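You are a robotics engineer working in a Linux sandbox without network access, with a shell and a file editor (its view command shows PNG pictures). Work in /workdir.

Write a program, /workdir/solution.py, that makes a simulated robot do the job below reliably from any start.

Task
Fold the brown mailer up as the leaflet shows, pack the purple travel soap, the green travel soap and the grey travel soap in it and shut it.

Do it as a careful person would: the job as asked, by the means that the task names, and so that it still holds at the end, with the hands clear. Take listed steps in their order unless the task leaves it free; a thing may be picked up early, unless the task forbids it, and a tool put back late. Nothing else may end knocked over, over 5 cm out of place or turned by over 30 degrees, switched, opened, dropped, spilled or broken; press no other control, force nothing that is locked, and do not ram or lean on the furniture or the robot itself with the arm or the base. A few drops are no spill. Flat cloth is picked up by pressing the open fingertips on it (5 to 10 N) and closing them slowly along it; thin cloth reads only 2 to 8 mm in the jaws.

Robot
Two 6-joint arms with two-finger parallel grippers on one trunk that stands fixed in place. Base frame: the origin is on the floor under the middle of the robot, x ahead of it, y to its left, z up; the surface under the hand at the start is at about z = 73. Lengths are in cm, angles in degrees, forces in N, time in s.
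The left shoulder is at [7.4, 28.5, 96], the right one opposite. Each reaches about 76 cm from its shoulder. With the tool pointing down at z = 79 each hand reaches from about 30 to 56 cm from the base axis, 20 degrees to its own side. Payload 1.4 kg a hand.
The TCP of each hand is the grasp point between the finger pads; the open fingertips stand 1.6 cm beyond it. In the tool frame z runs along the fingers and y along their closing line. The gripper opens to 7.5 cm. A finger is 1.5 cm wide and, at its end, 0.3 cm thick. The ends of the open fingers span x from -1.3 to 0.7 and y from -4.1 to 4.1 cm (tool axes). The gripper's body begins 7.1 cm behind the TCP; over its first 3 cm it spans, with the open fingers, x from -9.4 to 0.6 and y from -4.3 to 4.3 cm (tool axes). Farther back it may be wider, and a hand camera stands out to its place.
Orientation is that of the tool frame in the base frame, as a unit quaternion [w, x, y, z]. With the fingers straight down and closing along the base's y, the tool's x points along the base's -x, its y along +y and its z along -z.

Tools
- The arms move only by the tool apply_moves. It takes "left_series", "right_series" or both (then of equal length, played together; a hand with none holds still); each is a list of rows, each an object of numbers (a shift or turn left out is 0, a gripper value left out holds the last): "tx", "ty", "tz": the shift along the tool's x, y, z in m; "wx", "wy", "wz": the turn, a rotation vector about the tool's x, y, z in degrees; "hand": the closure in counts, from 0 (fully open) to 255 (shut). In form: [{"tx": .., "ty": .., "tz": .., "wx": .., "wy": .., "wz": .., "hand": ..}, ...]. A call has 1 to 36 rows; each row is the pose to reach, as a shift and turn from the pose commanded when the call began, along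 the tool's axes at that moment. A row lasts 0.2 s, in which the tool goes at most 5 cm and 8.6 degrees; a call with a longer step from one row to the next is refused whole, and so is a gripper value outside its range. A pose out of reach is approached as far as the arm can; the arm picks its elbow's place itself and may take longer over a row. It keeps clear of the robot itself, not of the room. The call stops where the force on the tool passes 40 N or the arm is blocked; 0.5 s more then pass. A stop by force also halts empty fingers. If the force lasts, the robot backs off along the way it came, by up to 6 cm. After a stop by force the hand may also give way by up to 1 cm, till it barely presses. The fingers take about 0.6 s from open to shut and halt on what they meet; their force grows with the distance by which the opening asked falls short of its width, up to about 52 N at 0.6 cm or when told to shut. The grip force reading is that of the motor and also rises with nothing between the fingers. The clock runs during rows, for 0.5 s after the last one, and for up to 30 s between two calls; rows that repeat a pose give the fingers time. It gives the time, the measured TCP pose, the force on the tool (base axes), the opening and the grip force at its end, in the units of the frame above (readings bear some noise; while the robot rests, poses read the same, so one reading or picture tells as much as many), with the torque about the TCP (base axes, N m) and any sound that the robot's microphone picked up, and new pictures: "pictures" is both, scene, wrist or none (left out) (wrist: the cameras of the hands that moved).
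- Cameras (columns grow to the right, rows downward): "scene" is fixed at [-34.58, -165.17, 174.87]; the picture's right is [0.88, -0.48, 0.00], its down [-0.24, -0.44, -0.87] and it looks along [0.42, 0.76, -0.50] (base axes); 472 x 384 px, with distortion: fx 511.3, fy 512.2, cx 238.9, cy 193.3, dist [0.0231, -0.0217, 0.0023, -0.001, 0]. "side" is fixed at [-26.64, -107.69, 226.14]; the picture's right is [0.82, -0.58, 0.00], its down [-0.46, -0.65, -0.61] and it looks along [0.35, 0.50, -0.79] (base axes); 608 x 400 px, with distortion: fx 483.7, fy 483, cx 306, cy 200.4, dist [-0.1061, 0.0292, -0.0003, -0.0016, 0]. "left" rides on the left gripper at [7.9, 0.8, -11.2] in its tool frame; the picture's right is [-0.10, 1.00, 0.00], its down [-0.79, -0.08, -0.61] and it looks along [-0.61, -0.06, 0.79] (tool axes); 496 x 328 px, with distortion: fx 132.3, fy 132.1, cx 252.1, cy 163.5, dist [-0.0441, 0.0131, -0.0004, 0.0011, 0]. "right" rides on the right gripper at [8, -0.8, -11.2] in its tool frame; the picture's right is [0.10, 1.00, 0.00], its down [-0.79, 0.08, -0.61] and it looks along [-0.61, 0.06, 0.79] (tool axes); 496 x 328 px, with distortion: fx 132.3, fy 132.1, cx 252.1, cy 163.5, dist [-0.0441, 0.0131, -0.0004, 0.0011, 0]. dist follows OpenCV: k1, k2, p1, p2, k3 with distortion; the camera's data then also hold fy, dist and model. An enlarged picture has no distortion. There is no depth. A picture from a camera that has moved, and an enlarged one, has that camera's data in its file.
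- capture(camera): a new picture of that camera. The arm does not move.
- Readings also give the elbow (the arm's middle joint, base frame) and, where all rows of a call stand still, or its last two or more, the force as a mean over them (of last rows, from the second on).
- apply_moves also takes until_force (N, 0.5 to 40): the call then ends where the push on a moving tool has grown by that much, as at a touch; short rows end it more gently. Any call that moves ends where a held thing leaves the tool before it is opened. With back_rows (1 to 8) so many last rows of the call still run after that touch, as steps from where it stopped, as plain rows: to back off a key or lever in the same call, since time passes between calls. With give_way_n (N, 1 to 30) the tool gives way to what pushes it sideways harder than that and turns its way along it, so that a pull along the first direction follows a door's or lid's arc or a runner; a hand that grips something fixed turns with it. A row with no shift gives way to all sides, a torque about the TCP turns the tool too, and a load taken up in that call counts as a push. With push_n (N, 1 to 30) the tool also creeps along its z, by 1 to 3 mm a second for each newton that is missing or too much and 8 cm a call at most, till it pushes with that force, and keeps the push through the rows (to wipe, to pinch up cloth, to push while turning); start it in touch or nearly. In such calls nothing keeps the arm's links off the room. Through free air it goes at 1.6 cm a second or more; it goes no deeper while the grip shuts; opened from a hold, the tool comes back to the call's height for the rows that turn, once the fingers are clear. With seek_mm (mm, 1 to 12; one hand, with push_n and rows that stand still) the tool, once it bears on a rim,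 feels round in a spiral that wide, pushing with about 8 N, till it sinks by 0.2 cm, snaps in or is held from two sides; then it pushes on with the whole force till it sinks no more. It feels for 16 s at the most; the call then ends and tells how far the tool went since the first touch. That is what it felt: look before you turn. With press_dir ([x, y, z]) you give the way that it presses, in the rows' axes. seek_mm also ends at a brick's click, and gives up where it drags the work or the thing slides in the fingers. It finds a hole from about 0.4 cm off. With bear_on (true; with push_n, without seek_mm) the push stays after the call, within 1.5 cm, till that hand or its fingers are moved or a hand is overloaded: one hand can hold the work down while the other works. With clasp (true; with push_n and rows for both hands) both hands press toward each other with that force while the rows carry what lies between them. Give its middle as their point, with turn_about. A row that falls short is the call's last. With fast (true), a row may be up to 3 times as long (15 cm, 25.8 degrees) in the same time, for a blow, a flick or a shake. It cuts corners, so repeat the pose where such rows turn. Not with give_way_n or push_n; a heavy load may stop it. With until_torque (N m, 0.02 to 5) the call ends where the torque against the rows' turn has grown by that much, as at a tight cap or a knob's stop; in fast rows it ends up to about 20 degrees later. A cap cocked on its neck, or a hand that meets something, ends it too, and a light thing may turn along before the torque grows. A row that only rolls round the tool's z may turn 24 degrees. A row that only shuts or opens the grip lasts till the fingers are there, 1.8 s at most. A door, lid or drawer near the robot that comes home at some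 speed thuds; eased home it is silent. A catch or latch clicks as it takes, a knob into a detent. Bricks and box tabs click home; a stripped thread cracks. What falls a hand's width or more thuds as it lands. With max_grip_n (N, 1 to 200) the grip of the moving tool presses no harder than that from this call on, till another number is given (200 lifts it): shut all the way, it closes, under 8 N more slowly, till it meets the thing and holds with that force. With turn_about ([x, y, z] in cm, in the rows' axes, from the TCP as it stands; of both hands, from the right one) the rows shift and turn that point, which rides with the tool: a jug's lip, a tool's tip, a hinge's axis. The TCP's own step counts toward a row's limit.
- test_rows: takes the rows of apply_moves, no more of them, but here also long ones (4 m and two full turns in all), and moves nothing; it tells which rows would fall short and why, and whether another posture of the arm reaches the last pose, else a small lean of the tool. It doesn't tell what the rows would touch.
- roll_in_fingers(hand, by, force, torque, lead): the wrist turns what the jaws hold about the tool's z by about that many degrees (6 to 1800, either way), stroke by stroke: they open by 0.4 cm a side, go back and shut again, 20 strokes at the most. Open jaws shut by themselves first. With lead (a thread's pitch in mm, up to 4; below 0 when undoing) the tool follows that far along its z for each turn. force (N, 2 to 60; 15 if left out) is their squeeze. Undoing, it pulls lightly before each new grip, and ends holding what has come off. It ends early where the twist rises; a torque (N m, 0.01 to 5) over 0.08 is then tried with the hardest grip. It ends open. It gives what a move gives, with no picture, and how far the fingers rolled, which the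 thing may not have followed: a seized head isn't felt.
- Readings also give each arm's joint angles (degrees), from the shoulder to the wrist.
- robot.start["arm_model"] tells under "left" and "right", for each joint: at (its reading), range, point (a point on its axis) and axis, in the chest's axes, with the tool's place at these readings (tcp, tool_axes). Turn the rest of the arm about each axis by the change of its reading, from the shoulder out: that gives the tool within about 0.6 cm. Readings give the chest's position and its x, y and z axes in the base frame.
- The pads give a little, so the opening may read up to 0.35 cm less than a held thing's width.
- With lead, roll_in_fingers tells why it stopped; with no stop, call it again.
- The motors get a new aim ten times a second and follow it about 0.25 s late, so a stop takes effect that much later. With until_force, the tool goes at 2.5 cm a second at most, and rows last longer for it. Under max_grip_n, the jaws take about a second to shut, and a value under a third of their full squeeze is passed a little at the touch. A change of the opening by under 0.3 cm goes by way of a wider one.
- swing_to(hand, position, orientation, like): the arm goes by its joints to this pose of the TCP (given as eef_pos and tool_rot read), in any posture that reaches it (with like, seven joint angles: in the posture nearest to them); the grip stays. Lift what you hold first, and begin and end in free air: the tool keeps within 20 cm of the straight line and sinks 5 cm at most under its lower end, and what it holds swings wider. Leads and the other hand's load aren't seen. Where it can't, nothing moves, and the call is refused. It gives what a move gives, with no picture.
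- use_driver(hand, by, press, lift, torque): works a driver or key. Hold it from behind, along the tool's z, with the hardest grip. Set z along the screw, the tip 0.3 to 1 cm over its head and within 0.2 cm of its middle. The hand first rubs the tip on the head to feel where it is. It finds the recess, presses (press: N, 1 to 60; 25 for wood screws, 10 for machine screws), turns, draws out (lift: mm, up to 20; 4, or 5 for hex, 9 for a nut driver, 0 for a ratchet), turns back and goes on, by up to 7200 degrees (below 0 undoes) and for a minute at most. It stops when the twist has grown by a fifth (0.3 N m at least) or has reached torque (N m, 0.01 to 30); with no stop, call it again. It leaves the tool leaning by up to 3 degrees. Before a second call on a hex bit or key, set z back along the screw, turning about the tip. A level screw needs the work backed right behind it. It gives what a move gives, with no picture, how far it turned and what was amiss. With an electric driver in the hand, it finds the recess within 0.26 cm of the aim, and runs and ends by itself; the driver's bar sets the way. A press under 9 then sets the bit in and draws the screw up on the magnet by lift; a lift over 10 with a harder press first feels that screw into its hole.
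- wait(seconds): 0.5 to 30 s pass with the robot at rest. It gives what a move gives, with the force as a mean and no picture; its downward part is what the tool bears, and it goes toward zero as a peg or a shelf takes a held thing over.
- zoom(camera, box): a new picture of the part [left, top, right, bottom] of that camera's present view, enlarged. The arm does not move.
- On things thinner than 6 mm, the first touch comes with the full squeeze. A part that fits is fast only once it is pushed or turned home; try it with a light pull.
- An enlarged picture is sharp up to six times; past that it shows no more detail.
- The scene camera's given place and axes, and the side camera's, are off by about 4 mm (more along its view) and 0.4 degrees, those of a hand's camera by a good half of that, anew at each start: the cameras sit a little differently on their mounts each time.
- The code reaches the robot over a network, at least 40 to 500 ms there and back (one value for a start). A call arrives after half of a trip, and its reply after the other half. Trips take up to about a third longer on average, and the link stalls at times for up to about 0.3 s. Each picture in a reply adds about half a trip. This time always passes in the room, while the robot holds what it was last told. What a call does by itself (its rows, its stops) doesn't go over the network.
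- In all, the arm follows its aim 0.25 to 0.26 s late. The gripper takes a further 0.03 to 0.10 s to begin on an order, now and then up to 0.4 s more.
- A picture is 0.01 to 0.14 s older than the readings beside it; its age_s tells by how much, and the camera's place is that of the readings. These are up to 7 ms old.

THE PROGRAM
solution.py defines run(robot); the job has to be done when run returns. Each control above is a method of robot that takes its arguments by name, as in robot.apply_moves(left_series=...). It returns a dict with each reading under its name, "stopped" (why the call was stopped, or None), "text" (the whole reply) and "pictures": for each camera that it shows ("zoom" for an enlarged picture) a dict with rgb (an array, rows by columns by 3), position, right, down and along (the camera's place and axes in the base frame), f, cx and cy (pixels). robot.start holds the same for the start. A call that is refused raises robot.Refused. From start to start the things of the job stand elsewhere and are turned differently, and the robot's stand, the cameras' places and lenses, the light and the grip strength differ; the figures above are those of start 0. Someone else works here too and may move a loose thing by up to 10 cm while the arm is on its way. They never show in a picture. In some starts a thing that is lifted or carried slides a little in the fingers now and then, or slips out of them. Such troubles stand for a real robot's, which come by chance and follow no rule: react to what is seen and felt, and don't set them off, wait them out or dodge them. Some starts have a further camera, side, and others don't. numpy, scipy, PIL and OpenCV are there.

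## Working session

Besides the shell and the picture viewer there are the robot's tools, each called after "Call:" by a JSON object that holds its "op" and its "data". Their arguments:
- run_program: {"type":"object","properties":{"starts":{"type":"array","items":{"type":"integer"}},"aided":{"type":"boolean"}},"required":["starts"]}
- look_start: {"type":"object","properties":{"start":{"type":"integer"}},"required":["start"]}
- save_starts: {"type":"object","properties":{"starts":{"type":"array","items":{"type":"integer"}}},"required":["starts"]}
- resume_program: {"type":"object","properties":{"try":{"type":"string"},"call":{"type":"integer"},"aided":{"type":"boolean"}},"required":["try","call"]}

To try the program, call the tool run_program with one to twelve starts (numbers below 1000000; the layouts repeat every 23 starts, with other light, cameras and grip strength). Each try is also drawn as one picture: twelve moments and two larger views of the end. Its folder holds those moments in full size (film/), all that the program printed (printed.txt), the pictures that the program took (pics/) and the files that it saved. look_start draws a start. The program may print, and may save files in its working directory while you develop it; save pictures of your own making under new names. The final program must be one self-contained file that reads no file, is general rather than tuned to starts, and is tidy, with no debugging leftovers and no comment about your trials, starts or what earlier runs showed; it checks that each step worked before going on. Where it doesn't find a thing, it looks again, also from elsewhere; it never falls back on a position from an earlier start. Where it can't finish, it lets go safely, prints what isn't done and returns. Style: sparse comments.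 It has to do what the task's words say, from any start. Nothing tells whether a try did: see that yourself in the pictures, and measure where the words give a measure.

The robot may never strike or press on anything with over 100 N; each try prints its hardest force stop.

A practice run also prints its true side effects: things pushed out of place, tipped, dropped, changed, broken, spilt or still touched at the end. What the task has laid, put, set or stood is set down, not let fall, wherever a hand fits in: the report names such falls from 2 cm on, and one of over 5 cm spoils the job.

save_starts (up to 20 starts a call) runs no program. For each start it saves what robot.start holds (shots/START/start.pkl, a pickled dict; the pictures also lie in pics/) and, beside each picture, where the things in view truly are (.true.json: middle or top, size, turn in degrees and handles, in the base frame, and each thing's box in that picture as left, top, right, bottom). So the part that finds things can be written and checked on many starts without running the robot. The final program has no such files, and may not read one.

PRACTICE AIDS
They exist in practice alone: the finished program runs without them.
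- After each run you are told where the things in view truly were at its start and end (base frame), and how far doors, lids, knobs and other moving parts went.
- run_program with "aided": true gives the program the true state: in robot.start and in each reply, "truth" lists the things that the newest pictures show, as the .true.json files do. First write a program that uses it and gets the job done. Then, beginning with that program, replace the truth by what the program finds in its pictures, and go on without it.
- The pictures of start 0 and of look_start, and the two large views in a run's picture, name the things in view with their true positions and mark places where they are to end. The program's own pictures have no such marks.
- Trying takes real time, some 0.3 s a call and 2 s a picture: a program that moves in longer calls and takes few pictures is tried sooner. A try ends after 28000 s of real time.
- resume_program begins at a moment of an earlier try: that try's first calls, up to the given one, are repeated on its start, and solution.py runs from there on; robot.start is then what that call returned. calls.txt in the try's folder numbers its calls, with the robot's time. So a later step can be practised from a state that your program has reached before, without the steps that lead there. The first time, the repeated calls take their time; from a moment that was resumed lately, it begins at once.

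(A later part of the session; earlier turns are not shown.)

Call:
{"op": "run_program", "data": {"starts": [144,145,146,147,148,149,150,151,152,153,154,155]}}

```text
start 144: the program ran to its end; ended at 1067 s after 512 calls; force stops 0; side effects: none; picture: runs/113_start144/film.png
truly, at the start (base frame, cm): brown mailer middle [31.8, -6.9, 73.1], turned -60.0 degrees; travel soap middle [32.8, 30.8, 73.9], turned -119.0 degrees; brown mailer inside top [32.2, -6.7, 73.3], turned -60.0 degrees; travel soap middle [57.7, 23.6, 73.9], turned 84.0 degrees; travel soap middle [32.2, -39.4, 73.9], turned -110.0 degrees; brown mailer left lid wing middle [41.4, 12.3, 73.1], turned to 0.0 degrees (shut 90.0, open 0.0); brown mailer left back ear middle [33.4, 8.2, 73.1], turned to 0.0 degrees (shut 90.0, open 0.0); brown mailer left wall top middle [22.9, 8.7, 73.1], turned to 0.0 degrees (shut 90.0, open 0.0); brown mailer left inner wall middle [21.0, 12.1, 73.1], turned to 0.0 degrees (shut 90.0, open 0.0); brown mailer left outer wall middle [24.9, 5.2, 73.1], turned to -0.0 degrees (shut 90.0, open 0.0); brown mailer front wall middle [24.0, -11.4, 73.1], turned to -0.0 degrees (shut 90.0, open 0.0); brown mailer right front ear middle [30.3, -22.1, 73.1], turned to -0.0 degrees (shut 90.0, open 0.0); brown mailer right outer wall middle [38.8, -19.1, 73.1], turned to -0.0 degrees (shut 90.0, open 0.0); brown mailer lid middle [47.4, 2.0, 73.1], turned to -0.0 degrees (shut 90.0, open 0.0); brown mailer back wall middle [39.7, -2.4, 73.1], turned to -0.0 degrees (shut 90.0, open 0.0); brown mailer right wall top middle [40.8, -22.5, 73.1], turned to 0.0 degrees (shut 90.0, open 0.0)
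truly, at the end (base frame, cm): brown mailer middle [40.6, 0.8, 73.1], turned -91.0 degrees; travel soap middle [40.7, 0.4, 74.2], turned 89.0 degrees; brown mailer inside top [41.0, 0.8, 73.3], turned -91.0 degrees; travel soap middle [40.7, 0.5, 76.0], turned -91.0 degrees; travel soap middle [41.1, 0.9, 77.8], turned 89.0 degrees; brown mailer left wall top middle [40.8, 10.8, 80.4], turned to 90.6 degrees (shut 90.0, open 0.0); brown mailer right wall top middle [40.5, -9.2, 80.4], turned to 92.1 degrees (shut 90.0, open 0.0); brown mailer left front ear middle [37.8, 10.9, 76.7], turned to 89.5 degrees (shut 90.0, open 0.0); brown mailer left outer wall middle [40.8, 11.2, 76.8], turned to 89.6 degrees (shut 90.0, open 0.0); brown mailer left lid wing middle [41.0, 10.0, 77.5], turned to 89.2 degrees (shut 90.0, open 0.0); brown mailer left inner wall middle [40.8, 10.4, 76.9], turned to 88.8 degrees (shut 90.0, open 0.0); brown mailer right front ear middle [37.4, -9.2, 76.7], turned to 89.5 degrees (shut 90.0, open 0.0); brown mailer right outer wall middle [40.5, -9.5, 76.8], turned to 89.6 degrees (shut 90.0, open 0.0); brown mailer left back ear middle [43.8, 10.8, 76.6], turned to 89.5 degrees (shut 90.0, open 0.0); brown mailer right inner wall middle [40.5, -8.8, 76.8], turned to 87.4 degrees (shut 90.0, open 0.0); brown mailer right lid wing middle [40.7, -8.3, 77.5], turned to 92.9 degrees (shut 90.0, open 0.0)
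truly, parts that move: brown mailer left lid wing turns from 90 (shut) to 0 (open) degrees: 0 at the start, -1.4 to 169.1 on the way, 89.2 at the end; brown mailer left back ear turns from 90 (shut) to 0 (open) degrees: 0 at the start, -11.4 to 146.6 on the way, 89.5 at the end; brown mailer left wall top turns from 90 (shut) to 0 (open) degrees: 0 at the start, 0 to 92.3 on the way, 90.6 at the end; brown mailer left inner wall turns from 90 (shut) to 0 (open) degrees: 0 at the start, -0.2 to 109.3 on the way, 88.8 at the end; brown mailer left outer wall turns from 90 (shut) to 0 (open) degrees: -0 at the start, -0 to 90.3 on the way, 89.6 at the end; brown mailer front wall turns from 90 (shut) to 0 (open) degrees: -0 at the start, -0 to 142.2 on the way, 89.2 at the end; brown mailer right front ear turns from 90 (shut) to 0 (open) degrees: -0 at the start, -14.7 to 159.2 on the way, 89.5 at the end; brown mailer right outer wall turns from 90 (shut) to 0 (open) degrees: -0 at the start, -0 to 90.4 on the way, 89.6 at the end
The mailer is folded, packed and shut.

start 145: the program ran to its end; ended at 918 s after 517 calls; force stops 0; side effects: none; picture: runs/113_start145/film.png
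truly, at the start (base frame, cm): brown mailer middle [36.1, 13.6, 73.1], turned -116.0 degrees; travel soap middle [38.6, 44.9, 73.9], turned 48.0 degrees; brown mailer inside top [36.5, 13.5, 73.3], turned -116.0 degrees; travel soap middle [60.2, 44.7, 73.9], turned -12.0 degrees; travel soap middle [41.9, -21.0, 73.9], turned -179.0 degrees; brown mailer right outer wall middle [30.1, 1.0, 73.1], turned to -0.0 degrees (shut 90.0, open 0.0); brown mailer right wall top middle [28.4, -2.6, 73.1], turned to 0.0 degrees (shut 90.0, open 0.0); brown mailer right front ear middle [22.7, 6.3, 73.1], turned to -0.0 degrees (shut 90.0, open 0.0); brown mailer right inner wall middle [26.7, -6.1, 73.1], turned to 0.0 degrees (shut 90.0, open 0.0); brown mailer right back ear middle [38.8, -1.4, 73.1], turned to 0.0 degrees (shut 90.0, open 0.0); brown mailer left inner wall middle [45.6, 33.4, 73.1], turned to 0.0 degrees (shut 90.0, open 0.0); brown mailer left front ear middle [33.4, 28.7, 73.1], turned to -0.0 degrees (shut 90.0, open 0.0); brown mailer left wall top middle [43.9, 29.9, 73.1], turned to 0.0 degrees (shut 90.0, open 0.0); brown mailer front wall middle [28.0, 17.5, 73.1], turned to -0.0 degrees (shut 90.0, open 0.0); brown mailer left outer wall middle [42.2, 26.3, 73.1], turned to -0.0 degrees (shut 90.0, open 0.0); brown mailer back wall middle [44.3, 9.7, 73.1], turned to -0.0 degrees (shut 90.0, open 0.0)
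truly, at the end (base frame, cm): brown mailer middle [41.3, 0.3, 73.1], turned -93.0 degrees; travel soap middle [41.6, 0.0, 74.2], turned -93.0 degrees; brown mailer inside top [41.7, 0.2, 73.3], turned -93.0 degrees; travel soap middle [41.5, -0.2, 76.0], turned -92.0 degrees; travel soap middle [41.7, 0.5, 77.8], turned -94.0 degrees; brown mailer left wall top middle [41.9, 10.3, 80.4], turned to 91.6 degrees (shut 90.0, open 0.0); brown mailer right wall top middle [40.7, -9.7, 80.4], turned to 92.1 degrees (shut 90.0, open 0.0); brown mailer left outer wall middle [41.9, 10.6, 76.8], turned to 89.6 degrees (shut 90.0, open 0.0); brown mailer left lid wing middle [42.1, 9.5, 77.5], turned to 89.2 degrees (shut 90.0, open 0.0); brown mailer left inner wall middle [41.9, 9.9, 76.8], turned to 87.9 degrees (shut 90.0, open 0.0); brown mailer right front ear middle [37.7, -9.5, 76.7], turned to 89.5 degrees (shut 90.0, open 0.0); brown mailer right outer wall middle [40.7, -10.1, 76.8], turned to 89.6 degrees (shut 90.0, open 0.0); brown mailer left back ear middle [44.8, 10.1, 76.6], turned to 89.5 degrees (shut 90.0, open 0.0); brown mailer right inner wall middle [40.7, -9.4, 76.8], turned to 87.3 degrees (shut 90.0, open 0.0); brown mailer right lid wing middle [41.0, -8.8, 77.5], turned to 92.7 degrees (shut 90.0, open 0.0); brown mailer right back ear middle [43.6, -9.9, 76.6], turned to 89.5 degrees (shut 90.0, open 0.0)
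truly, parts that move: brown mailer right outer wall turns from 90 (shut) to 0 (open) degrees: -0 at the start, -0 to 90.3 on the way, 89.6 at the end; brown mailer right wall top turns from 90 (shut) to 0 (open) degrees: 0 at the start, 0 to 99.3 on the way, 92.1 at the end; brown mailer right front ear turns from 90 (shut) to 0 (open) degrees: -0 at the start, -13.1 to 150.5 on the way, 89.5 at the end; brown mailer right inner wall turns from 90 (shut) to 0 (open) degrees: 0 at the start, 0 to 105.4 on the way, 87.3 at the end; brown mailer right back ear turns from 90 (shut) to 0 (open) degrees: 0 at the start, -7.2 to 150.1 on the way, 89.5 at the end; brown mailer left inner wall turns from 90 (shut) to 0 (open) degrees: 0 at the start, 0 to 106.8 on the way, 87.9 at the end; brown mailer left front ear turns from 90 (shut) to 0 (open) degrees: -0 at the start, -13.1 to 161.8 on the way, 89.5 at the end; brown mailer left wall top turns from 90 (shut) to 0 (open) degrees: 0 at the start, 0 to 93.1 on the way, 91.6 at the end
The mailer is folded, packed and shut.

start 146: the program ran to its end; ended at 1061 s after 512 calls; force stops 0; side effects: none; picture: runs/113_start146/film.png
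truly, at the start (base frame, cm): brown mailer middle [39.2, 22.5, 73.1], turned 149.0 degrees; travel soap middle [34.0, 54.7, 73.9], turned 35.0 degrees; brown mailer inside top [39.0, 22.1, 73.3], turned 149.0 degrees; travel soap middle [61.8, 48.5, 73.9], turned 179.0 degrees; travel soap middle [52.6, -21.4, 73.9], turned -73.0 degrees; brown mailer tuck flap middle [25.7, -0.3, 73.1], turned to -0.0 degrees (shut 90.0, open 0.0); brown mailer lid middle [30.0, 7.1, 73.1], turned to -0.0 degrees (shut 90.0, open 0.0); brown mailer left lid wing middle [40.3, 1.0, 73.1], turned to 0.0 degrees (shut 90.0, open 0.0); brown mailer right lid wing middle [19.8, 13.2, 73.1], turned to 0.0 degrees (shut 90.0, open 0.0); brown mailer right outer wall middle [27.2, 29.6, 73.1], turned to -0.0 degrees (shut 90.0, open 0.0); brown mailer right wall top middle [23.7, 31.7, 73.1], turned to -0.0 degrees (shut 90.0, open 0.0); brown mailer back wall middle [34.6, 14.7, 73.1], turned to -0.0 degrees (shut 90.0, open 0.0); brown mailer right back ear middle [24.0, 21.2, 73.1], turned to 0.0 degrees (shut 90.0, open 0.0); brown mailer right inner wall middle [20.4, 33.7, 73.1], turned to -0.0 degrees (shut 90.0, open 0.0); brown mailer right front ear middle [33.1, 36.5, 73.1], turned to -0.0 degrees (shut 90.0, open 0.0); brown mailer left back ear middle [45.3, 8.5, 73.1], turned to 0.0 degrees (shut 90.0, open 0.0)
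truly, at the end (base frame, cm): brown mailer middle [39.4, 0.2, 73.1], turned -93.0 degrees; travel soap middle [39.7, 0.0, 74.2], turned -92.0 degrees; brown mailer inside top [39.8, 0.1, 73.3], turned -93.0 degrees; travel soap middle [39.5, -0.2, 76.0], turned 88.0 degrees; travel soap middle [39.9, 0.4, 77.8], turned 87.0 degrees; brown mailer left wall top middle [39.9, 10.2, 80.5], turned to 90.4 degrees (shut 90.0, open 0.0); brown mailer right wall top middle [39.0, -9.9, 80.4], turned to 90.9 degrees (shut 90.0, open 0.0); brown mailer left front ear middle [36.8, 10.3, 76.7], turned to 89.5 degrees (shut 90.0, open 0.0); brown mailer left outer wall middle [39.9, 10.5, 76.8], turned to 89.6 degrees (shut 90.0, open 0.0); brown mailer left lid wing middle [40.1, 9.4, 77.5], turned to 89.2 degrees (shut 90.0, open 0.0); brown mailer left inner wall middle [39.9, 9.8, 76.9], turned to 89.1 degrees (shut 90.0, open 0.0); brown mailer right front ear middle [35.9, -9.7, 76.7], turned to 89.5 degrees (shut 90.0, open 0.0); brown mailer right outer wall middle [39.0, -10.2, 76.8], turned to 89.6 degrees (shut 90.0, open 0.0); brown mailer right inner wall middle [39.0, -9.5, 76.8], turned to 88.5 degrees (shut 90.0, open 0.0); brown mailer right lid wing middle [39.3, -8.9, 77.5], turned to 93.9 degrees (shut 90.0, open 0.0); brown mailer left back ear middle [42.8, 10.0, 76.6], turned to 89.5 degrees (shut 90.0, open 0.0)
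truly, parts that move: brown mailer tuck flap turns from 90 (shut) to 0 (open) degrees: -0 at the start, -4.8 to 128.4 on the way, 87.9 at the end; brown mailer lid turns from 90 (shut) to 0 (open) degrees: -0 at the start, -26.1 to 91.7 on the way, 91.7 at the end; brown mailer left lid wing turns from 90 (shut) to 0 (open) degrees: 0 at the start, 0 to 167.2 on the way, 89.2 at the end; brown mailer right lid wing turns from 90 (shut) to 0 (open) degrees: 0 at the start, 0 to 168.1 on the way, 93.9 at the end; brown mailer right outer wall turns from 90 (shut) to 0 (open) degrees: -0 at the start, -0 to 90.3 on the way, 89.6 at the end; brown mailer right wall top turns from 90 (shut) to 0 (open) degrees: -0 at the start, -0.1 to 99.4 on the way, 90.9 at the end; brown mailer back wall turns from 90 (shut) to 0 (open) degrees: -0 at the start, -0.5 to 141 on the way, 90.8 at the end; brown mailer right back ear turns from 90 (shut) to 0 (open) degrees: 0 at the start, -12.2 to 144.9 on the way, 89.5 at the end
The mailer is folded, packed and shut.

start 147: the program ran to its end; ended at 1077 s after 501 calls; force stops 0; side effects: none; picture: runs/113_start147/film.png
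truly, at the start (base frame, cm): brown mailer middle [40.8, -7.6, 73.1], turned -79.0 degrees; travel soap middle [39.0, 35.2, 73.9], turned 40.0 degrees; brown mailer inside top [41.2, -7.5, 73.3], turned -79.0 degrees; travel soap middle [69.3, 23.9, 73.9], turned 89.0 degrees; travel soap middle [38.2, -40.2, 73.9], turned -176.0 degrees; brown mailer right front ear middle [34.5, -21.5, 73.1], turned to -0.0 degrees (shut 90.0, open 0.0); brown mailer front wall middle [32.0, -9.3, 73.1], turned to -0.0 degrees (shut 90.0, open 0.0); brown mailer right outer wall middle [43.6, -21.3, 73.1], turned to -0.0 degrees (shut 90.0, open 0.0); brown mailer right wall top middle [44.4, -25.2, 73.1], turned to 0.0 degrees (shut 90.0, open 0.0); brown mailer right inner wall middle [45.1, -29.1, 73.1], turned to 0.0 degrees (shut 90.0, open 0.0); brown mailer right back ear middle [52.0, -18.0, 73.1], turned to 0.0 degrees (shut 90.0, open 0.0); brown mailer back wall middle [49.7, -5.8, 73.1], turned to -0.0 degrees (shut 90.0, open 0.0); brown mailer left inner wall middle [36.6, 13.9, 73.1], turned to 0.0 degrees (shut 90.0, open 0.0); brown mailer left front ear middle [29.7, 2.9, 73.1], turned to -0.0 degrees (shut 90.0, open 0.0); brown mailer left wall top middle [37.3, 10.1, 73.1], turned to 0.0 degrees (shut 90.0, open 0.0); brown mailer left outer wall middle [38.1, 6.2, 73.1], turned to -0.0 degrees (shut 90.0, open 0.0)
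truly, at the end (base frame, cm): brown mailer middle [39.7, 0.0, 73.1], turned -92.0 degrees; travel soap middle [40.0, -0.5, 74.2], turned -92.0 degrees; brown mailer inside top [40.1, 0.0, 73.3], turned -92.0 degrees; travel soap middle [40.1, 0.0, 76.0], turned 88.0 degrees; travel soap middle [40.2, 0.4, 77.8], turned -92.0 degrees; brown mailer left wall top middle [40.1, 10.0, 80.4], turned to 91.9 degrees (shut 90.0, open 0.0); brown mailer right wall top middle [39.3, -10.0, 80.4], turned to 93.3 degrees (shut 90.0, open 0.0); brown mailer left front ear middle [37.1, 10.1, 76.7], turned to 89.5 degrees (shut 90.0, open 0.0); brown mailer left outer wall middle [40.1, 10.4, 76.8], turned to 89.6 degrees (shut 90.0, open 0.0); brown mailer left lid wing middle [40.3, 9.3, 77.5], turned to 89.2 degrees (shut 90.0, open 0.0); brown mailer left inner wall middle [40.1, 9.7, 76.8], turned to 87.6 degrees (shut 90.0, open 0.0); brown mailer right front ear middle [36.3, -9.9, 76.7], turned to 89.5 degrees (shut 90.0, open 0.0); brown mailer right outer wall middle [39.3, -10.3, 76.8], turned to 89.6 degrees (shut 90.0, open 0.0); brown mailer left back ear middle [43.0, 9.9, 76.6], turned to 89.5 degrees (shut 90.0, open 0.0); brown mailer right inner wall middle [39.4, -9.6, 76.8], turned to 86.1 degrees (shut 90.0, open 0.0); brown mailer right lid wing middle [39.6, -9.1, 77.5], turned to 90.9 degrees (shut 90.0, open 0.0)
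truly, parts that move: brown mailer right front ear turns from 90 (shut) to 0 (open) degrees: -0 at the start, -26.2 to 152.2 on the way, 89.5 at the end; brown mailer front wall turns from 90 (shut) to 0 (open) degrees: -0 at the start, -0 to 146.1 on the way, 89.2 at the end; brown mailer right outer wall turns from 90 (shut) to 0 (open) degrees: -0 at the start, -0 to 90.3 on the way, 89.6 at the end; brown mailer right wall top turns from 90 (shut) to 0 (open) degrees: 0 at the start, -0.1 to 99.5 on the way, 93.3 at the end; brown mailer right inner wall turns from 90 (shut) to 0 (open) degrees: 0 at the start, -0.6 to 101.9 on the way, 86.1 at the end; brown mailer right back ear turns from 90 (shut) to 0 (open) degrees: 0 at the start, -11 to 149.3 on the way, 89.5 at the end; brown mailer back wall turns from 90 (shut) to 0 (open) degrees: -0 at the start, -0.6 to 140.5 on the way, 90.8 at the end; brown mailer left inner wall turns from 90 (shut) to 0 (open) degrees: 0 at the start, -0.1 to 102.1 on the way, 87.6 at the end
The mailer is folded, packed and shut.

start 148: the program ran to its end; ended at 997 s after 516 calls; force stops 0; side effects: none; picture: runs/113_start148/film.png
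truly, at the start (base frame, cm): brown mailer middle [42.0, 1.1, 73.1], turned -69.0 degrees; travel soap middle [35.5, 47.1, 73.9], turned 136.0 degrees; brown mailer inside top [42.3, 1.2, 73.3], turned -69.0 degrees; travel soap middle [58.5, 30.3, 73.9], turned -112.0 degrees; travel soap middle [62.6, -20.3, 73.9], turned 94.0 degrees; brown mailer front wall middle [33.5, -2.2, 73.1], turned to -0.0 degrees (shut 90.0, open 0.0); brown mailer right front ear middle [38.1, -13.7, 73.1], turned to -0.0 degrees (shut 90.0, open 0.0); brown mailer right outer wall middle [47.0, -12.0, 73.1], turned to -0.0 degrees (shut 90.0, open 0.0); brown mailer left front ear middle [29.2, 9.4, 73.1], turned to -0.0 degrees (shut 90.0, open 0.0); brown mailer right wall top middle [48.5, -15.7, 73.1], turned to 0.0 degrees (shut 90.0, open 0.0); brown mailer left inner wall middle [34.0, 21.5, 73.1], turned to 0.0 degrees (shut 90.0, open 0.0); brown mailer left wall top middle [35.5, 17.8, 73.1], turned to 0.0 degrees (shut 90.0, open 0.0); brown mailer right inner wall middle [49.9, -19.4, 73.1], turned to 0.0 degrees (shut 90.0, open 0.0); brown mailer back wall middle [50.4, 4.3, 73.1], turned to -0.0 degrees (shut 90.0, open 0.0); brown mailer left outer wall middle [36.9, 14.1, 73.1], turned to -0.0 degrees (shut 90.0, open 0.0); brown mailer right back ear middle [54.7, -7.3, 73.1], turned to 0.0 degrees (shut 90.0, open 0.0)
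truly, at the end (base frame, cm): brown mailer middle [39.7, 0.4, 73.1], turned -93.0 degrees; travel soap middle [40.0, 0.1, 74.2], turned 88.0 degrees; brown mailer inside top [40.1, 0.4, 73.3], turned -93.0 degrees; travel soap middle [40.0, 0.3, 76.0], turned 87.0 degrees; travel soap middle [39.8, 0.2, 77.8], turned -93.0 degrees; brown mailer left wall top middle [40.3, 10.4, 80.4], turned to 90.6 degrees (shut 90.0, open 0.0); brown mailer left front ear middle [37.2, 10.6, 76.7], turned to 89.5 degrees (shut 90.0, open 0.0); brown mailer right wall top middle [39.2, -9.6, 80.4], turned to 92.7 degrees (shut 90.0, open 0.0); brown mailer left outer wall middle [40.3, 10.8, 76.8], turned to 89.6 degrees (shut 90.0, open 0.0); brown mailer left lid wing middle [40.5, 9.6, 77.5], turned to 89.2 degrees (shut 90.0, open 0.0); brown mailer left inner wall middle [40.2, 10.0, 76.9], turned to 88.8 degrees (shut 90.0, open 0.0); brown mailer right front ear middle [36.2, -9.4, 76.7], turned to 89.5 degrees (shut 90.0, open 0.0); brown mailer left back ear middle [43.2, 10.3, 76.6], turned to 89.5 degrees (shut 90.0, open 0.0); brown mailer right outer wall middle [39.2, -9.9, 76.8], turned to 89.6 degrees (shut 90.0, open 0.0); brown mailer right inner wall middle [39.3, -9.2, 76.8], turned to 86.7 degrees (shut 90.0, open 0.0); brown mailer right lid wing middle [39.5, -8.8, 77.5], turned to 90.5 degrees (shut 90.0, open 0.0)
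truly, parts that move: brown mailer front wall turns from 90 (shut) to 0 (open) degrees: -0 at the start, -0 to 143.9 on the way, 89.2 at the end; brown mailer right front ear turns from 90 (shut) to 0 (open) degrees: -0 at the start, -20.1 to 151.6 on the way, 89.5 at the end; brown mailer right outer wall turns from 90 (shut) to 0 (open) degrees: -0 at the start, -0 to 90.3 on the way, 89.6 at the end; brown mailer left front ear turns from 90 (shut) to 0 (open) degrees: -0 at the start, -20.1 to 159.2 on the way, 89.5 at the end; brown mailer right wall top turns from 90 (shut) to 0 (open) degrees: 0 at the start, -0.3 to 99.5 on the way, 92.7 at the end; brown mailer left inner wall turns from 90 (shut) to 0 (open) degrees: 0 at the start, -0.1 to 111.3 on the way, 88.8 at the end; brown mailer left wall top turns from 90 (shut) to 0 (open) degrees: 0 at the start, 0 to 92.3 on the way, 90.6 at the end; brown mailer right inner wall turns from 90 (shut) to 0 (open) degrees: 0 at the start, -0.1 to 103.3 on the way, 86.7 at the end
The mailer is folded, packed and shut.

start 149: the program ran to its end; ended at 1159 s after 576 calls; force stops 0; side effects: none; picture: runs/113_start149/film.png
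truly, at the start (base frame, cm): brown mailer middle [36.6, -4.9, 73.1], turned -99.0 degrees; travel soap middle [27.0, 36.7, 73.9], turned -132.0 degrees; brown mailer inside top [37.0, -5.0, 73.3], turned -99.0 degrees; travel soap middle [49.3, 22.5, 73.9], turned -133.0 degrees; travel soap middle [40.0, -33.5, 73.9], turned -127.0 degrees; brown mailer front wall middle [27.7, -3.6, 73.1], turned to -0.0 degrees (shut 90.0, open 0.0); brown mailer left front ear middle [29.7, 8.7, 73.1], turned to -0.0 degrees (shut 90.0, open 0.0); brown mailer right front ear middle [25.9, -15.8, 73.1], turned to -0.0 degrees (shut 90.0, open 0.0); brown mailer left wall top middle [39.4, 12.8, 73.1], turned to 0.0 degrees (shut 90.0, open 0.0); brown mailer left inner wall middle [40.0, 16.7, 73.1], turned to 0.0 degrees (shut 90.0, open 0.0); brown mailer left outer wall middle [38.8, 8.9, 73.1], turned to -0.0 degrees (shut 90.0, open 0.0); brown mailer right outer wall middle [34.5, -18.8, 73.1], turned to -0.0 degrees (shut 90.0, open 0.0); brown mailer right wall top middle [33.9, -22.7, 73.1], turned to 0.0 degrees (shut 90.0, open 0.0); brown mailer back wall middle [45.6, -6.3, 73.1], turned to -0.0 degrees (shut 90.0, open 0.0); brown mailer right inner wall middle [33.3, -26.6, 73.1], turned to 0.0 degrees (shut 90.0, open 0.0); brown mailer left back ear middle [47.3, 5.9, 73.1], turned to 0.0 degrees (shut 90.0, open 0.0)
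truly, at the end (base frame, cm): brown mailer middle [40.4, 1.2, 73.1], turned -92.0 degrees; travel soap middle [40.8, 1.0, 74.2], turned 89.0 degrees; brown mailer inside top [40.8, 1.1, 73.3], turned -92.0 degrees; travel soap middle [40.8, 0.9, 76.0], turned 87.0 degrees; travel soap middle [40.6, 1.1, 77.8], turned -92.0 degrees; brown mailer left wall top middle [40.7, 11.2, 80.5], turned to 88.6 degrees (shut 90.0, open 0.0); brown mailer right wall top middle [40.1, -8.9, 80.5], turned to 89.4 degrees (shut 90.0, open 0.0); brown mailer left front ear middle [37.6, 11.3, 76.7], turned to 89.5 degrees (shut 90.0, open 0.0); brown mailer left outer wall middle [40.7, 11.5, 76.8], turned to 89.6 degrees (shut 90.0, open 0.0); brown mailer left inner wall middle [40.7, 10.8, 76.9], turned to 90.8 degrees (shut 90.0, open 0.0); brown mailer right front ear middle [37.1, -8.8, 76.7], turned to 89.5 degrees (shut 90.0, open 0.0); brown mailer right outer wall middle [40.1, -9.2, 76.8], turned to 89.6 degrees (shut 90.0, open 0.0); brown mailer left lid wing middle [40.9, 10.0, 77.5], turned to 96.8 degrees (shut 90.0, open 0.0); brown mailer right inner wall middle [40.1, -8.5, 76.9], turned to 90.1 degrees (shut 90.0, open 0.0); brown mailer left back ear middle [43.6, 11.1, 76.6], turned to 89.5 degrees (shut 90.0, open 0.0); brown mailer right lid wing middle [40.4, -8.0, 77.5], turned to 91.5 degrees (shut 90.0, open 0.0)
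truly, parts that move: brown mailer front wall turns from 90 (shut) to 0 (open) degrees: -0 at the start, -0 to 144.7 on the way, 89.6 at the end; brown mailer left front ear turns from 90 (shut) to 0 (open) degrees: -0 at the start, -22.3 to 158.3 on the way, 89.5 at the end; brown mailer right front ear turns from 90 (shut) to 0 (open) degrees: -0 at the start, -22.3 to 147.8 on the way, 89.5 at the end; brown mailer left wall top turns from 90 (shut) to 0 (open) degrees: 0 at the start, 0 to 90.1 on the way, 88.6 at the end; brown mailer left inner wall turns from 90 (shut) to 0 (open) degrees: 0 at the start, 0 to 112.8 on the way, 90.8 at the end; brown mailer left outer wall turns from 90 (shut) to 0 (open) degrees: -0 at the start, -0 to 90.3 on the way, 89.6 at the end; brown mailer right outer wall turns from 90 (shut) to 0 (open) degrees: -0 at the start, -0 to 90.3 on the way, 89.6 at the end; brown mailer right wall top turns from 90 (shut) to 0 (open) degrees: 0 at the start, -0.1 to 91.4 on the way, 89.4 at the end
The mailer is folded, packed and shut.

start 150: the program ran to its end; ended at 944 s after 524 calls; force stops 1, the hardest at 40 N; side effects: none; picture: runs/113_start150/film.png
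truly, at the start (base frame, cm): brown mailer middle [31.4, -3.3, 73.1], turned -85.0 degrees; travel soap middle [35.5, 29.4, 73.9], turned -77.0 degrees; brown mailer inside top [31.8, -3.3, 73.3], turned -85.0 degrees; travel soap middle [56.3, 36.0, 73.9], turned -108.0 degrees; travel soap middle [31.0, -41.8, 73.9], turned 31.0 degrees; brown mailer left inner wall middle [29.6, 18.5, 73.1], turned to 0.0 degrees (shut 90.0, open 0.0); brown mailer left wall top middle [29.9, 14.6, 73.1], turned to 0.0 degrees (shut 90.0, open 0.0); brown mailer right outer wall middle [32.6, -17.3, 73.1], turned to -0.0 degrees (shut 90.0, open 0.0); brown mailer right front ear middle [23.6, -16.4, 73.1], turned to -0.0 degrees (shut 90.0, open 0.0); brown mailer right wall top middle [32.9, -21.2, 73.1], turned to 0.0 degrees (shut 90.0, open 0.0); brown mailer left outer wall middle [30.2, 10.6, 73.1], turned to -0.0 degrees (shut 90.0, open 0.0); brown mailer right back ear middle [41.3, -14.9, 73.1], turned to 0.0 degrees (shut 90.0, open 0.0); brown mailer left back ear middle [39.2, 9.8, 73.1], turned to 0.0 degrees (shut 90.0, open 0.0); brown mailer right inner wall middle [33.3, -25.1, 73.1], turned to 0.0 degrees (shut 90.0, open 0.0); brown mailer front wall middle [22.4, -4.1, 73.1], turned to -0.0 degrees (shut 90.0, open 0.0); brown mailer back wall middle [40.4, -2.5, 73.1], turned to -0.0 degrees (shut 90.0, open 0.0)
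truly, at the end (base frame, cm): brown mailer middle [39.9, 0.3, 73.1], turned -91.0 degrees; travel soap middle [40.3, 0.5, 74.2], turned 89.0 degrees; brown mailer inside top [40.3, 0.3, 73.3], turned -91.0 degrees; travel soap middle [40.5, 0.4, 76.0], turned 88.0 degrees; travel soap middle [40.7, 0.1, 77.8], turned 88.0 degrees; brown mailer left wall top middle [40.1, 10.4, 80.5], turned to 89.0 degrees (shut 90.0, open 0.0); brown mailer right wall top middle [39.6, -9.7, 80.5], turned to 89.5 degrees (shut 90.0, open 0.0); brown mailer left front ear middle [37.1, 10.4, 76.7], turned to 89.5 degrees (shut 90.0, open 0.0); brown mailer left outer wall middle [40.1, 10.7, 76.8], turned to 89.6 degrees (shut 90.0, open 0.0); brown mailer right front ear middle [36.6, -9.6, 76.7], turned to 89.5 degrees (shut 90.0, open 0.0); brown mailer left inner wall middle [40.1, 10.0, 76.9], turned to 90.4 degrees (shut 90.0, open 0.0); brown mailer left lid wing middle [40.3, 9.6, 77.5], turned to 89.2 degrees (shut 90.0, open 0.0); brown mailer right outer wall middle [39.6, -10.0, 76.8], turned to 89.6 degrees (shut 90.0, open 0.0); brown mailer right inner wall middle [39.6, -9.3, 76.9], turned to 89.9 degrees (shut 90.0, open 0.0); brown mailer right lid wing middle [39.9, -8.8, 77.5], turned to 91.1 degrees (shut 90.0, open 0.0); brown mailer left back ear middle [43.1, 10.3, 76.6], turned to 89.5 degrees (shut 90.0, open 0.0)
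truly, parts that move: brown mailer left inner wall turns from 90 (shut) to 0 (open) degrees: 0 at the start, -0.1 to 110.2 on the way, 90.4 at the end; brown mailer left wall top turns from 90 (shut) to 0 (open) degrees: 0 at the start, 0 to 90.4 on the way, 89 at the end; brown mailer right outer wall turns from 90 (shut) to 0 (open) degrees: -0 at the start, -0 to 90.3 on the way, 89.6 at the end; brown mailer right front ear turns from 90 (shut) to 0 (open) degrees: -0 at the start, -15.7 to 151.6 on the way, 89.5 at the end; brown mailer right wall top turns from 90 (shut) to 0 (open) degrees: 0 at the start, -0.1 to 91.2 on the way, 89.5 at the end; brown mailer left outer wall turns from 90 (shut) to 0 (open) degrees: -0 at the start, -0 to 90.3 on the way, 89.6 at the end; brown mailer right back ear turns from 90 (shut) to 0 (open) degrees: 0 at the start, -11.8 to 135.9 on the way, 89.5 at the end; brown mailer left back ear turns from 90 (shut) to 0 (open) degrees: 0 at the start, -11.8 to 141.9 on the way, 89.5 at the end
The mailer is folded, packed and shut.

start 151: the program ran to its end; ended at 1116 s after 491 calls; force stops 0; side effects: none; picture: runs/113_start151/film.png
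truly, at the start (base frame, cm): brown mailer middle [43.6, -9.1, 73.1], turned -125.0 degrees; travel soap middle [34.0, 43.9, 73.9], turned 54.0 degrees; brown mailer inside top [44.0, -9.3, 73.3], turned -125.0 degrees; travel soap middle [55.8, 27.7, 73.9], turned 133.0 degrees; travel soap middle [32.0, -37.5, 73.9], turned -107.0 degrees; brown mailer right front ear middle [29.2, -14.1, 73.2], turned to 0.0 degrees (shut 90.0, open 0.0); brown mailer front wall middle [36.3, -3.9, 73.1], turned to -0.0 degrees (shut 90.0, open 0.0); brown mailer right outer wall middle [35.6, -20.6, 73.1], turned to 0.0 degrees (shut 90.0, open 0.0); brown mailer right wall top middle [33.3, -23.8, 73.1], turned to 0.0 degrees (shut 90.0, open 0.0); brown mailer right inner wall middle [31.0, -27.0, 73.1], turned to 0.0 degrees (shut 90.0, open 0.0); brown mailer left front ear middle [43.5, 6.1, 73.2], turned to 0.0 degrees (shut 90.0, open 0.0); brown mailer right back ear middle [43.8, -24.4, 73.1], turned to 0.0 degrees (shut 90.0, open 0.0); brown mailer back wall middle [51.0, -14.3, 73.1], turned to 0.0 degrees (shut 90.0, open 0.0); brown mailer left outer wall middle [51.7, 2.3, 73.2], turned to 0.0 degrees (shut 90.0, open 0.0); brown mailer left wall top middle [54.0, 5.6, 73.2], turned to 0.0 degrees (shut 90.0, open 0.0); brown mailer left back ear middle [58.1, -4.1, 73.1], turned to 0.0 degrees (shut 90.0, open 0.0)
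truly, at the end (base frame, cm): brown mailer middle [40.6, 0.4, 73.1], turned -91.0 degrees; travel soap middle [41.0, 0.2, 74.2], turned -93.0 degrees; brown mailer inside top [41.0, 0.4, 73.3], turned -91.0 degrees; travel soap middle [41.1, -0.1, 76.0], turned 89.0 degrees; travel soap middle [41.4, 0.3, 77.8], turned 89.0 degrees; brown mailer left wall top middle [40.8, 10.4, 80.5], turned to 90.3 degrees (shut 90.0, open 0.0); brown mailer right wall top middle [40.3, -9.6, 80.4], turned to 92.4 degrees (shut 90.0, open 0.0); brown mailer left front ear middle [37.8, 10.5, 76.7], turned to 89.5 degrees (shut 90.0, open 0.0); brown mailer left outer wall middle [40.8, 10.7, 76.8], turned to 89.6 degrees (shut 90.0, open 0.0); brown mailer right front ear middle [37.3, -9.6, 76.7], turned to 89.5 degrees (shut 90.0, open 0.0); brown mailer right outer wall middle [40.3, -10.0, 76.8], turned to 89.6 degrees (shut 90.0, open 0.0); brown mailer left lid wing middle [41.0, 9.6, 77.5], turned to 89.2 degrees (shut 90.0, open 0.0); brown mailer left inner wall middle [40.8, 10.0, 76.9], turned to 89.1 degrees (shut 90.0, open 0.0); brown mailer right inner wall middle [40.3, -9.3, 76.8], turned to 87.1 degrees (shut 90.0, open 0.0); brown mailer right lid wing middle [40.5, -8.7, 77.5], turned to 93.1 degrees (shut 90.0, open 0.0); brown mailer left back ear middle [43.8, 10.3, 76.6], turned to 89.5 degrees (shut 90.0, open 0.0)
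truly, parts that move: brown mailer right front ear turns from 90 (shut) to 0 (open) degrees: 0 at the start, -12.2 to 153.8 on the way, 89.5 at the end; brown mailer front wall turns from 90 (shut) to 0 (open) degrees: -0 at the start, -0 to 141.1 on the way, 89.2 at the end; brown mailer right outer wall turns from 90 (shut) to 0 (open) degrees: 0 at the start, 0 to 90.3 on the way, 89.6 at the end; brown mailer right wall top turns from 90 (shut) to 0 (open) degrees: 0 at the start, 0 to 99.3 on the way, 92.4 at the end; brown mailer right inner wall turns from 90 (shut) to 0 (open) degrees: 0 at the start, 0 to 108.9 on the way, 87.1 at the end; brown mailer left front ear turns from 90 (shut) to 0 (open) degrees: 0 at the start, -12.2 to 165.3 on the way, 89.5 at the end; brown mailer right back ear turns from 90 (shut) to 0 (open) degrees: 0 at the start, -12.2 to 144.9 on the way, 89.5 at the end; brown mailer back wall turns from 90 (shut) to 0 (open) degrees: 0 at the start, -0.5 to 141 on the way, 90.9 at the end
The mailer is folded, packed and shut.

start 152: the program ran to its end; ended at 993 s after 523 calls; force stops 0; side effects: none; picture: runs/113_start152/film.png
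truly, at the start (base frame, cm): brown mailer middle [46.9, -2.9, 73.1], turned -85.0 degrees; travel soap middle [42.4, 25.9, 73.9], turned 11.0 degrees; brown mailer inside top [47.3, -2.8, 73.3], turned -85.0 degrees; travel soap middle [54.5, 37.3, 73.9], turned 102.0 degrees; travel soap middle [49.8, -45.8, 73.9], turned -98.0 degrees; brown mailer right front ear middle [39.1, -16.0, 73.1], turned to -0.0 degrees (shut 90.0, open 0.0); brown mailer left front ear middle [36.9, 8.7, 73.1], turned to -0.0 degrees (shut 90.0, open 0.0); brown mailer left wall top middle [45.2, 15.0, 73.1], turned to 0.0 degrees (shut 90.0, open 0.0); brown mailer left inner wall middle [44.9, 18.9, 73.1], turned to 0.0 degrees (shut 90.0, open 0.0); brown mailer left outer wall middle [45.6, 11.1, 73.1], turned to -0.0 degrees (shut 90.0, open 0.0); brown mailer right outer wall middle [48.1, -16.8, 73.1], turned to -0.0 degrees (shut 90.0, open 0.0); brown mailer front wall middle [37.9, -3.7, 73.1], turned to -0.0 degrees (shut 90.0, open 0.0); brown mailer right wall top middle [48.5, -20.8, 73.1], turned to 0.0 degrees (shut 90.0, open 0.0); brown mailer right inner wall middle [48.8, -24.7, 73.1], turned to 0.0 degrees (shut 90.0, open 0.0); brown mailer left back ear middle [54.6, 10.3, 73.1], turned to 0.0 degrees (shut 90.0, open 0.0); brown mailer right back ear middle [56.8, -14.4, 73.1], turned to 0.0 degrees (shut 90.0, open 0.0)
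truly, at the end (base frame, cm): brown mailer middle [39.7, 0.4, 73.1], turned -94.0 degrees; travel soap middle [39.9, -0.1, 76.0], turned -94.0 degrees; brown mailer inside top [40.1, 0.4, 73.3], turned -94.0 degrees; travel soap middle [40.0, 0.1, 74.2], turned -94.0 degrees; travel soap middle [40.2, 0.4, 77.8], turned 87.0 degrees; brown mailer left wall top middle [40.5, 10.4, 80.4], turned to 90.7 degrees (shut 90.0, open 0.0); brown mailer right wall top middle [39.0, -9.6, 80.4], turned to 92.0 degrees (shut 90.0, open 0.0); brown mailer left front ear middle [37.4, 10.6, 76.7], turned to 89.5 degrees (shut 90.0, open 0.0); brown mailer left outer wall middle [40.5, 10.7, 76.8], turned to 89.6 degrees (shut 90.0, open 0.0); brown mailer left inner wall middle [40.4, 10.0, 76.9], turned to 88.8 degrees (shut 90.0, open 0.0); brown mailer left lid wing middle [40.6, 9.6, 77.5], turned to 89.2 degrees (shut 90.0, open 0.0); brown mailer right front ear middle [35.9, -9.4, 76.7], turned to 89.5 degrees (shut 90.0, open 0.0); brown mailer right outer wall middle [38.9, -9.9, 76.8], turned to 89.6 degrees (shut 90.0, open 0.0); brown mailer right inner wall middle [39.0, -9.2, 76.8], turned to 87.4 degrees (shut 90.0, open 0.0); brown mailer right lid wing middle [39.3, -8.6, 77.5], turned to 94.9 degrees (shut 90.0, open 0.0); brown mailer left back ear middle [43.4, 10.2, 76.6], turned to 89.5 degrees (shut 90.0, open 0.0)
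truly, parts that move: brown mailer right front ear turns from 90 (shut) to 0 (open) degrees: -0 at the start, -17.5 to 151.5 on the way, 89.5 at the end; brown mailer left front ear turns from 90 (shut) to 0 (open) degrees: -0 at the start, -17.5 to 153 on the way, 89.5 at the end; brown mailer left wall top turns from 90 (shut) to 0 (open) degrees: 0 at the start, 0 to 92.2 on the way, 90.7 at the end; brown mailer left inner wall turns from 90 (shut) to 0 (open) degrees: 0 at the start, -0.1 to 111.5 on the way, 88.8 at the end; brown mailer left outer wall turns from 90 (shut) to 0 (open) degrees: -0 at the start, -0 to 90.3 on the way, 89.6 at the end; brown mailer right outer wall turns from 90 (shut) to 0 (open) degrees: -0 at the start, -0 to 90.4 on the way, 89.6 at the end; brown mailer front wall turns from 90 (shut) to 0 (open) degrees: -0 at the start, -0 to 143 on the way, 89.2 at the end; brown mailer right wall top turns from 90 (shut) to 0 (open) degrees: 0 at the start, -0.1 to 99.4 on the way, 92 at the end
The mailer is folded, packed and shut.

start 153: the program ran to its end; ended at 349 s after 194 calls; force stops 0; side effects: none; picture: runs/113_start153/film.png
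truly, at the start (base frame, cm): brown mailer middle [46.5, 14.8, 73.1], turned -125.0 degrees; travel soap middle [34.0, 35.4, 73.9], turned 109.0 degrees; brown mailer inside top [46.8, 14.5, 73.3], turned -125.0 degrees; travel soap middle [52.8, 43.6, 73.9], turned 165.0 degrees; travel soap middle [57.6, -22.9, 73.9], turned -29.0 degrees; brown mailer right inner wall middle [33.8, -3.1, 73.1], turned to 0.0 degrees (shut 90.0, open 0.0); brown mailer right wall top middle [36.1, 0.1, 73.1], turned to 0.0 degrees (shut 90.0, open 0.0); brown mailer right outer wall middle [38.4, 3.3, 73.1], turned to -0.0 degrees (shut 90.0, open 0.0); brown mailer right front ear middle [32.0, 9.8, 73.1], turned to -0.0 degrees (shut 90.0, open 0.0); brown mailer right back ear middle [46.6, -0.5, 73.1], turned to 0.0 degrees (shut 90.0, open 0.0); brown mailer front wall middle [39.1, 20.0, 73.1], turned to -0.0 degrees (shut 90.0, open 0.0); brown mailer left front ear middle [46.3, 30.0, 73.1], turned to -0.0 degrees (shut 90.0, open 0.0); brown mailer right lid wing middle [54.2, -5.3, 73.1], turned to 0.0 degrees (shut 90.0, open 0.0); brown mailer left outer wall middle [54.5, 26.2, 73.1], turned to -0.0 degrees (shut 90.0, open 0.0); brown mailer back wall middle [53.9, 9.5, 73.1], turned to -0.0 degrees (shut 90.0, open 0.0); brown mailer left wall top middle [56.8, 29.5, 73.1], turned to 0.0 degrees (shut 90.0, open 0.0)
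truly, at the end (base frame, cm): brown mailer middle [44.8, 12.9, 73.2], turned -174.0 degrees; travel soap middle [36.5, 46.2, 73.9], turned 109.0 degrees; brown mailer inside top [44.8, 12.5, 73.3], turned -174.0 degrees; travel soap middle [52.8, 43.6, 73.9], turned 165.0 degrees; travel soap middle [59.4, -29.4, 73.9], turned -29.0 degrees; brown mailer right front ear middle [31.5, 20.3, 74.3], turned to 0.1 degrees (shut 90.0, open 0.0); brown mailer front wall middle [43.8, 21.7, 74.3], turned to 18.2 degrees (shut 90.0, open 0.0); brown mailer tuck flap middle [47.3, -9.6, 84.9], turned to -0.3 degrees (shut 90.0, open 0.0); brown mailer right outer wall middle [30.9, 11.4, 73.2], turned to 0.3 degrees (shut 90.0, open 0.0); brown mailer right wall top middle [26.9, 11.0, 73.2], turned to -0.1 degrees (shut 90.0, open 0.0); brown mailer right inner wall middle [23.0, 10.5, 73.2], turned to -0.1 degrees (shut 90.0, open 0.0); brown mailer right lid wing middle [34.7, -4.3, 79.5], turned to 0.8 degrees (shut 90.0, open 0.0); brown mailer left front ear middle [56.1, 23.0, 74.3], turned to 0.8 degrees (shut 90.0, open 0.0); brown mailer right back ear middle [33.4, 3.1, 74.7], turned to 1.1 degrees (shut 90.0, open 0.0); brown mailer lid middle [46.5, -3.1, 79.5], turned to 14.6 degrees (shut 90.0, open 0.0); brown mailer back wall middle [45.7, 4.3, 74.7], turned to 24.6 degrees (shut 90.0, open 0.0)
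truly, parts that move: brown mailer right inner wall turns from 90 (shut) to 0 (open) degrees: 0 at the start, -0.1 to 0 on the way, -0.1 at the end; brown mailer right wall top turns from 90 (shut) to 0 (open) degrees: 0 at the start, -0.1 to 0 on the way, -0.1 at the end; brown mailer right outer wall turns from 90 (shut) to 0 (open) degrees: -0 at the start, -0 to 2 on the way, 0.3 at the end; brown mailer right front ear turns from 90 (shut) to 0 (open) degrees: -0 at the start, -0 to 0.1 on the way, 0.1 at the end; brown mailer right back ear turns from 90 (shut) to 0 (open) degrees: 0 at the start, -0.1 to 1.4 on the way, 1.1 at the end; brown mailer front wall turns from 90 (shut) to 0 (open) degrees: -0 at the start, -0 to 46.8 on the way, 18.2 at the end; brown mailer left front ear turns from 90 (shut) to 0 (open) degrees: -0 at the start, -0 to 0.9 on the way, 0.8 at the end; brown mailer right lid wing turns from 90 (shut) to 0 (open) degrees: 0 at the start, 0 to 1.3 on the way, 0.8 at the end
raise back: the left hand cannot reach its place
raise back: the left hand cannot reach its place
raise back: the left hand cannot reach its place
raise back: the left hand cannot reach its place
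Not done: raise back, raise front, ears left, ears right, outer right, outer left, lock sides, pack soaps, fold wings, fold tuck, shut

start 154: the program ran to its end; ended at 904 s after 509 calls; force stops 0; side effects: none; picture: runs/113_start154/film.png
truly, at the start (base frame, cm): brown mailer middle [28.3, -3.9, 73.1], turned -77.0 degrees; travel soap middle [41.2, 24.3, 73.9], turned -98.0 degrees; brown mailer inside top [28.7, -3.8, 73.3], turned -77.0 degrees; travel soap middle [50.9, 33.5, 73.9], turned -101.0 degrees; travel soap middle [34.3, -48.4, 73.9], turned -105.0 degrees; brown mailer right back ear middle [39.8, -13.9, 73.1], turned to 0.0 degrees (shut 90.0, open 0.0); brown mailer right outer wall middle [31.5, -17.6, 73.1], turned to -0.0 degrees (shut 90.0, open 0.0); brown mailer right wall top middle [32.4, -21.4, 73.1], turned to 0.0 degrees (shut 90.0, open 0.0); brown mailer right inner wall middle [33.3, -25.3, 73.1], turned to 0.0 degrees (shut 90.0, open 0.0); brown mailer right lid wing middle [48.4, -11.4, 73.1], turned to 0.0 degrees (shut 90.0, open 0.0); brown mailer left wall top middle [24.1, 13.6, 73.1], turned to 0.0 degrees (shut 90.0, open 0.0); brown mailer left inner wall middle [23.2, 17.4, 73.1], turned to 0.0 degrees (shut 90.0, open 0.0); brown mailer right front ear middle [22.5, -18.1, 73.1], turned to -0.0 degrees (shut 90.0, open 0.0); brown mailer left back ear middle [34.1, 10.2, 73.1], turned to 0.0 degrees (shut 90.0, open 0.0); brown mailer back wall middle [37.1, -1.8, 73.1], turned to -0.0 degrees (shut 90.0, open 0.0); brown mailer left outer wall middle [25.0, 9.7, 73.1], turned to -0.0 degrees (shut 90.0, open 0.0)
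truly, at the end (base frame, cm): brown mailer middle [39.8, 0.0, 73.1], turned -93.0 degrees; travel soap middle [40.5, -0.1, 74.2], turned 89.0 degrees; brown mailer inside top [40.2, -0.1, 73.3], turned -93.0 degrees; travel soap middle [40.5, 0.0, 76.0], turned 88.0 degrees; brown mailer left wall top middle [40.3, 10.0, 80.4], turned to 90.5 degrees (shut 90.0, open 0.0); brown mailer right wall top middle [39.3, -10.1, 80.4], turned to 93.1 degrees (shut 90.0, open 0.0); brown mailer left front ear middle [37.3, 10.1, 76.7], turned to 89.5 degrees (shut 90.0, open 0.0); brown mailer left outer wall middle [40.3, 10.3, 76.8], turned to 89.6 degrees (shut 90.0, open 0.0); brown mailer left lid wing middle [40.5, 9.2, 77.5], turned to 89.2 degrees (shut 90.0, open 0.0); brown mailer left inner wall middle [40.3, 9.6, 76.9], turned to 89.0 degrees (shut 90.0, open 0.0); brown mailer right front ear middle [36.3, -9.9, 76.7], turned to 89.5 degrees (shut 90.0, open 0.0); brown mailer right outer wall middle [39.3, -10.4, 76.8], turned to 89.6 degrees (shut 90.0, open 0.0); brown mailer left back ear middle [43.3, 9.8, 76.6], turned to 89.5 degrees (shut 90.0, open 0.0); brown mailer right inner wall middle [39.4, -9.7, 76.8], turned to 86.3 degrees (shut 90.0, open 0.0); brown mailer right lid wing middle [39.6, -9.2, 77.5], turned to 90.4 degrees (shut 90.0, open 0.0); brown mailer right back ear middle [42.3, -10.2, 76.6], turned to 89.5 degrees (shut 90.0, open 0.0)
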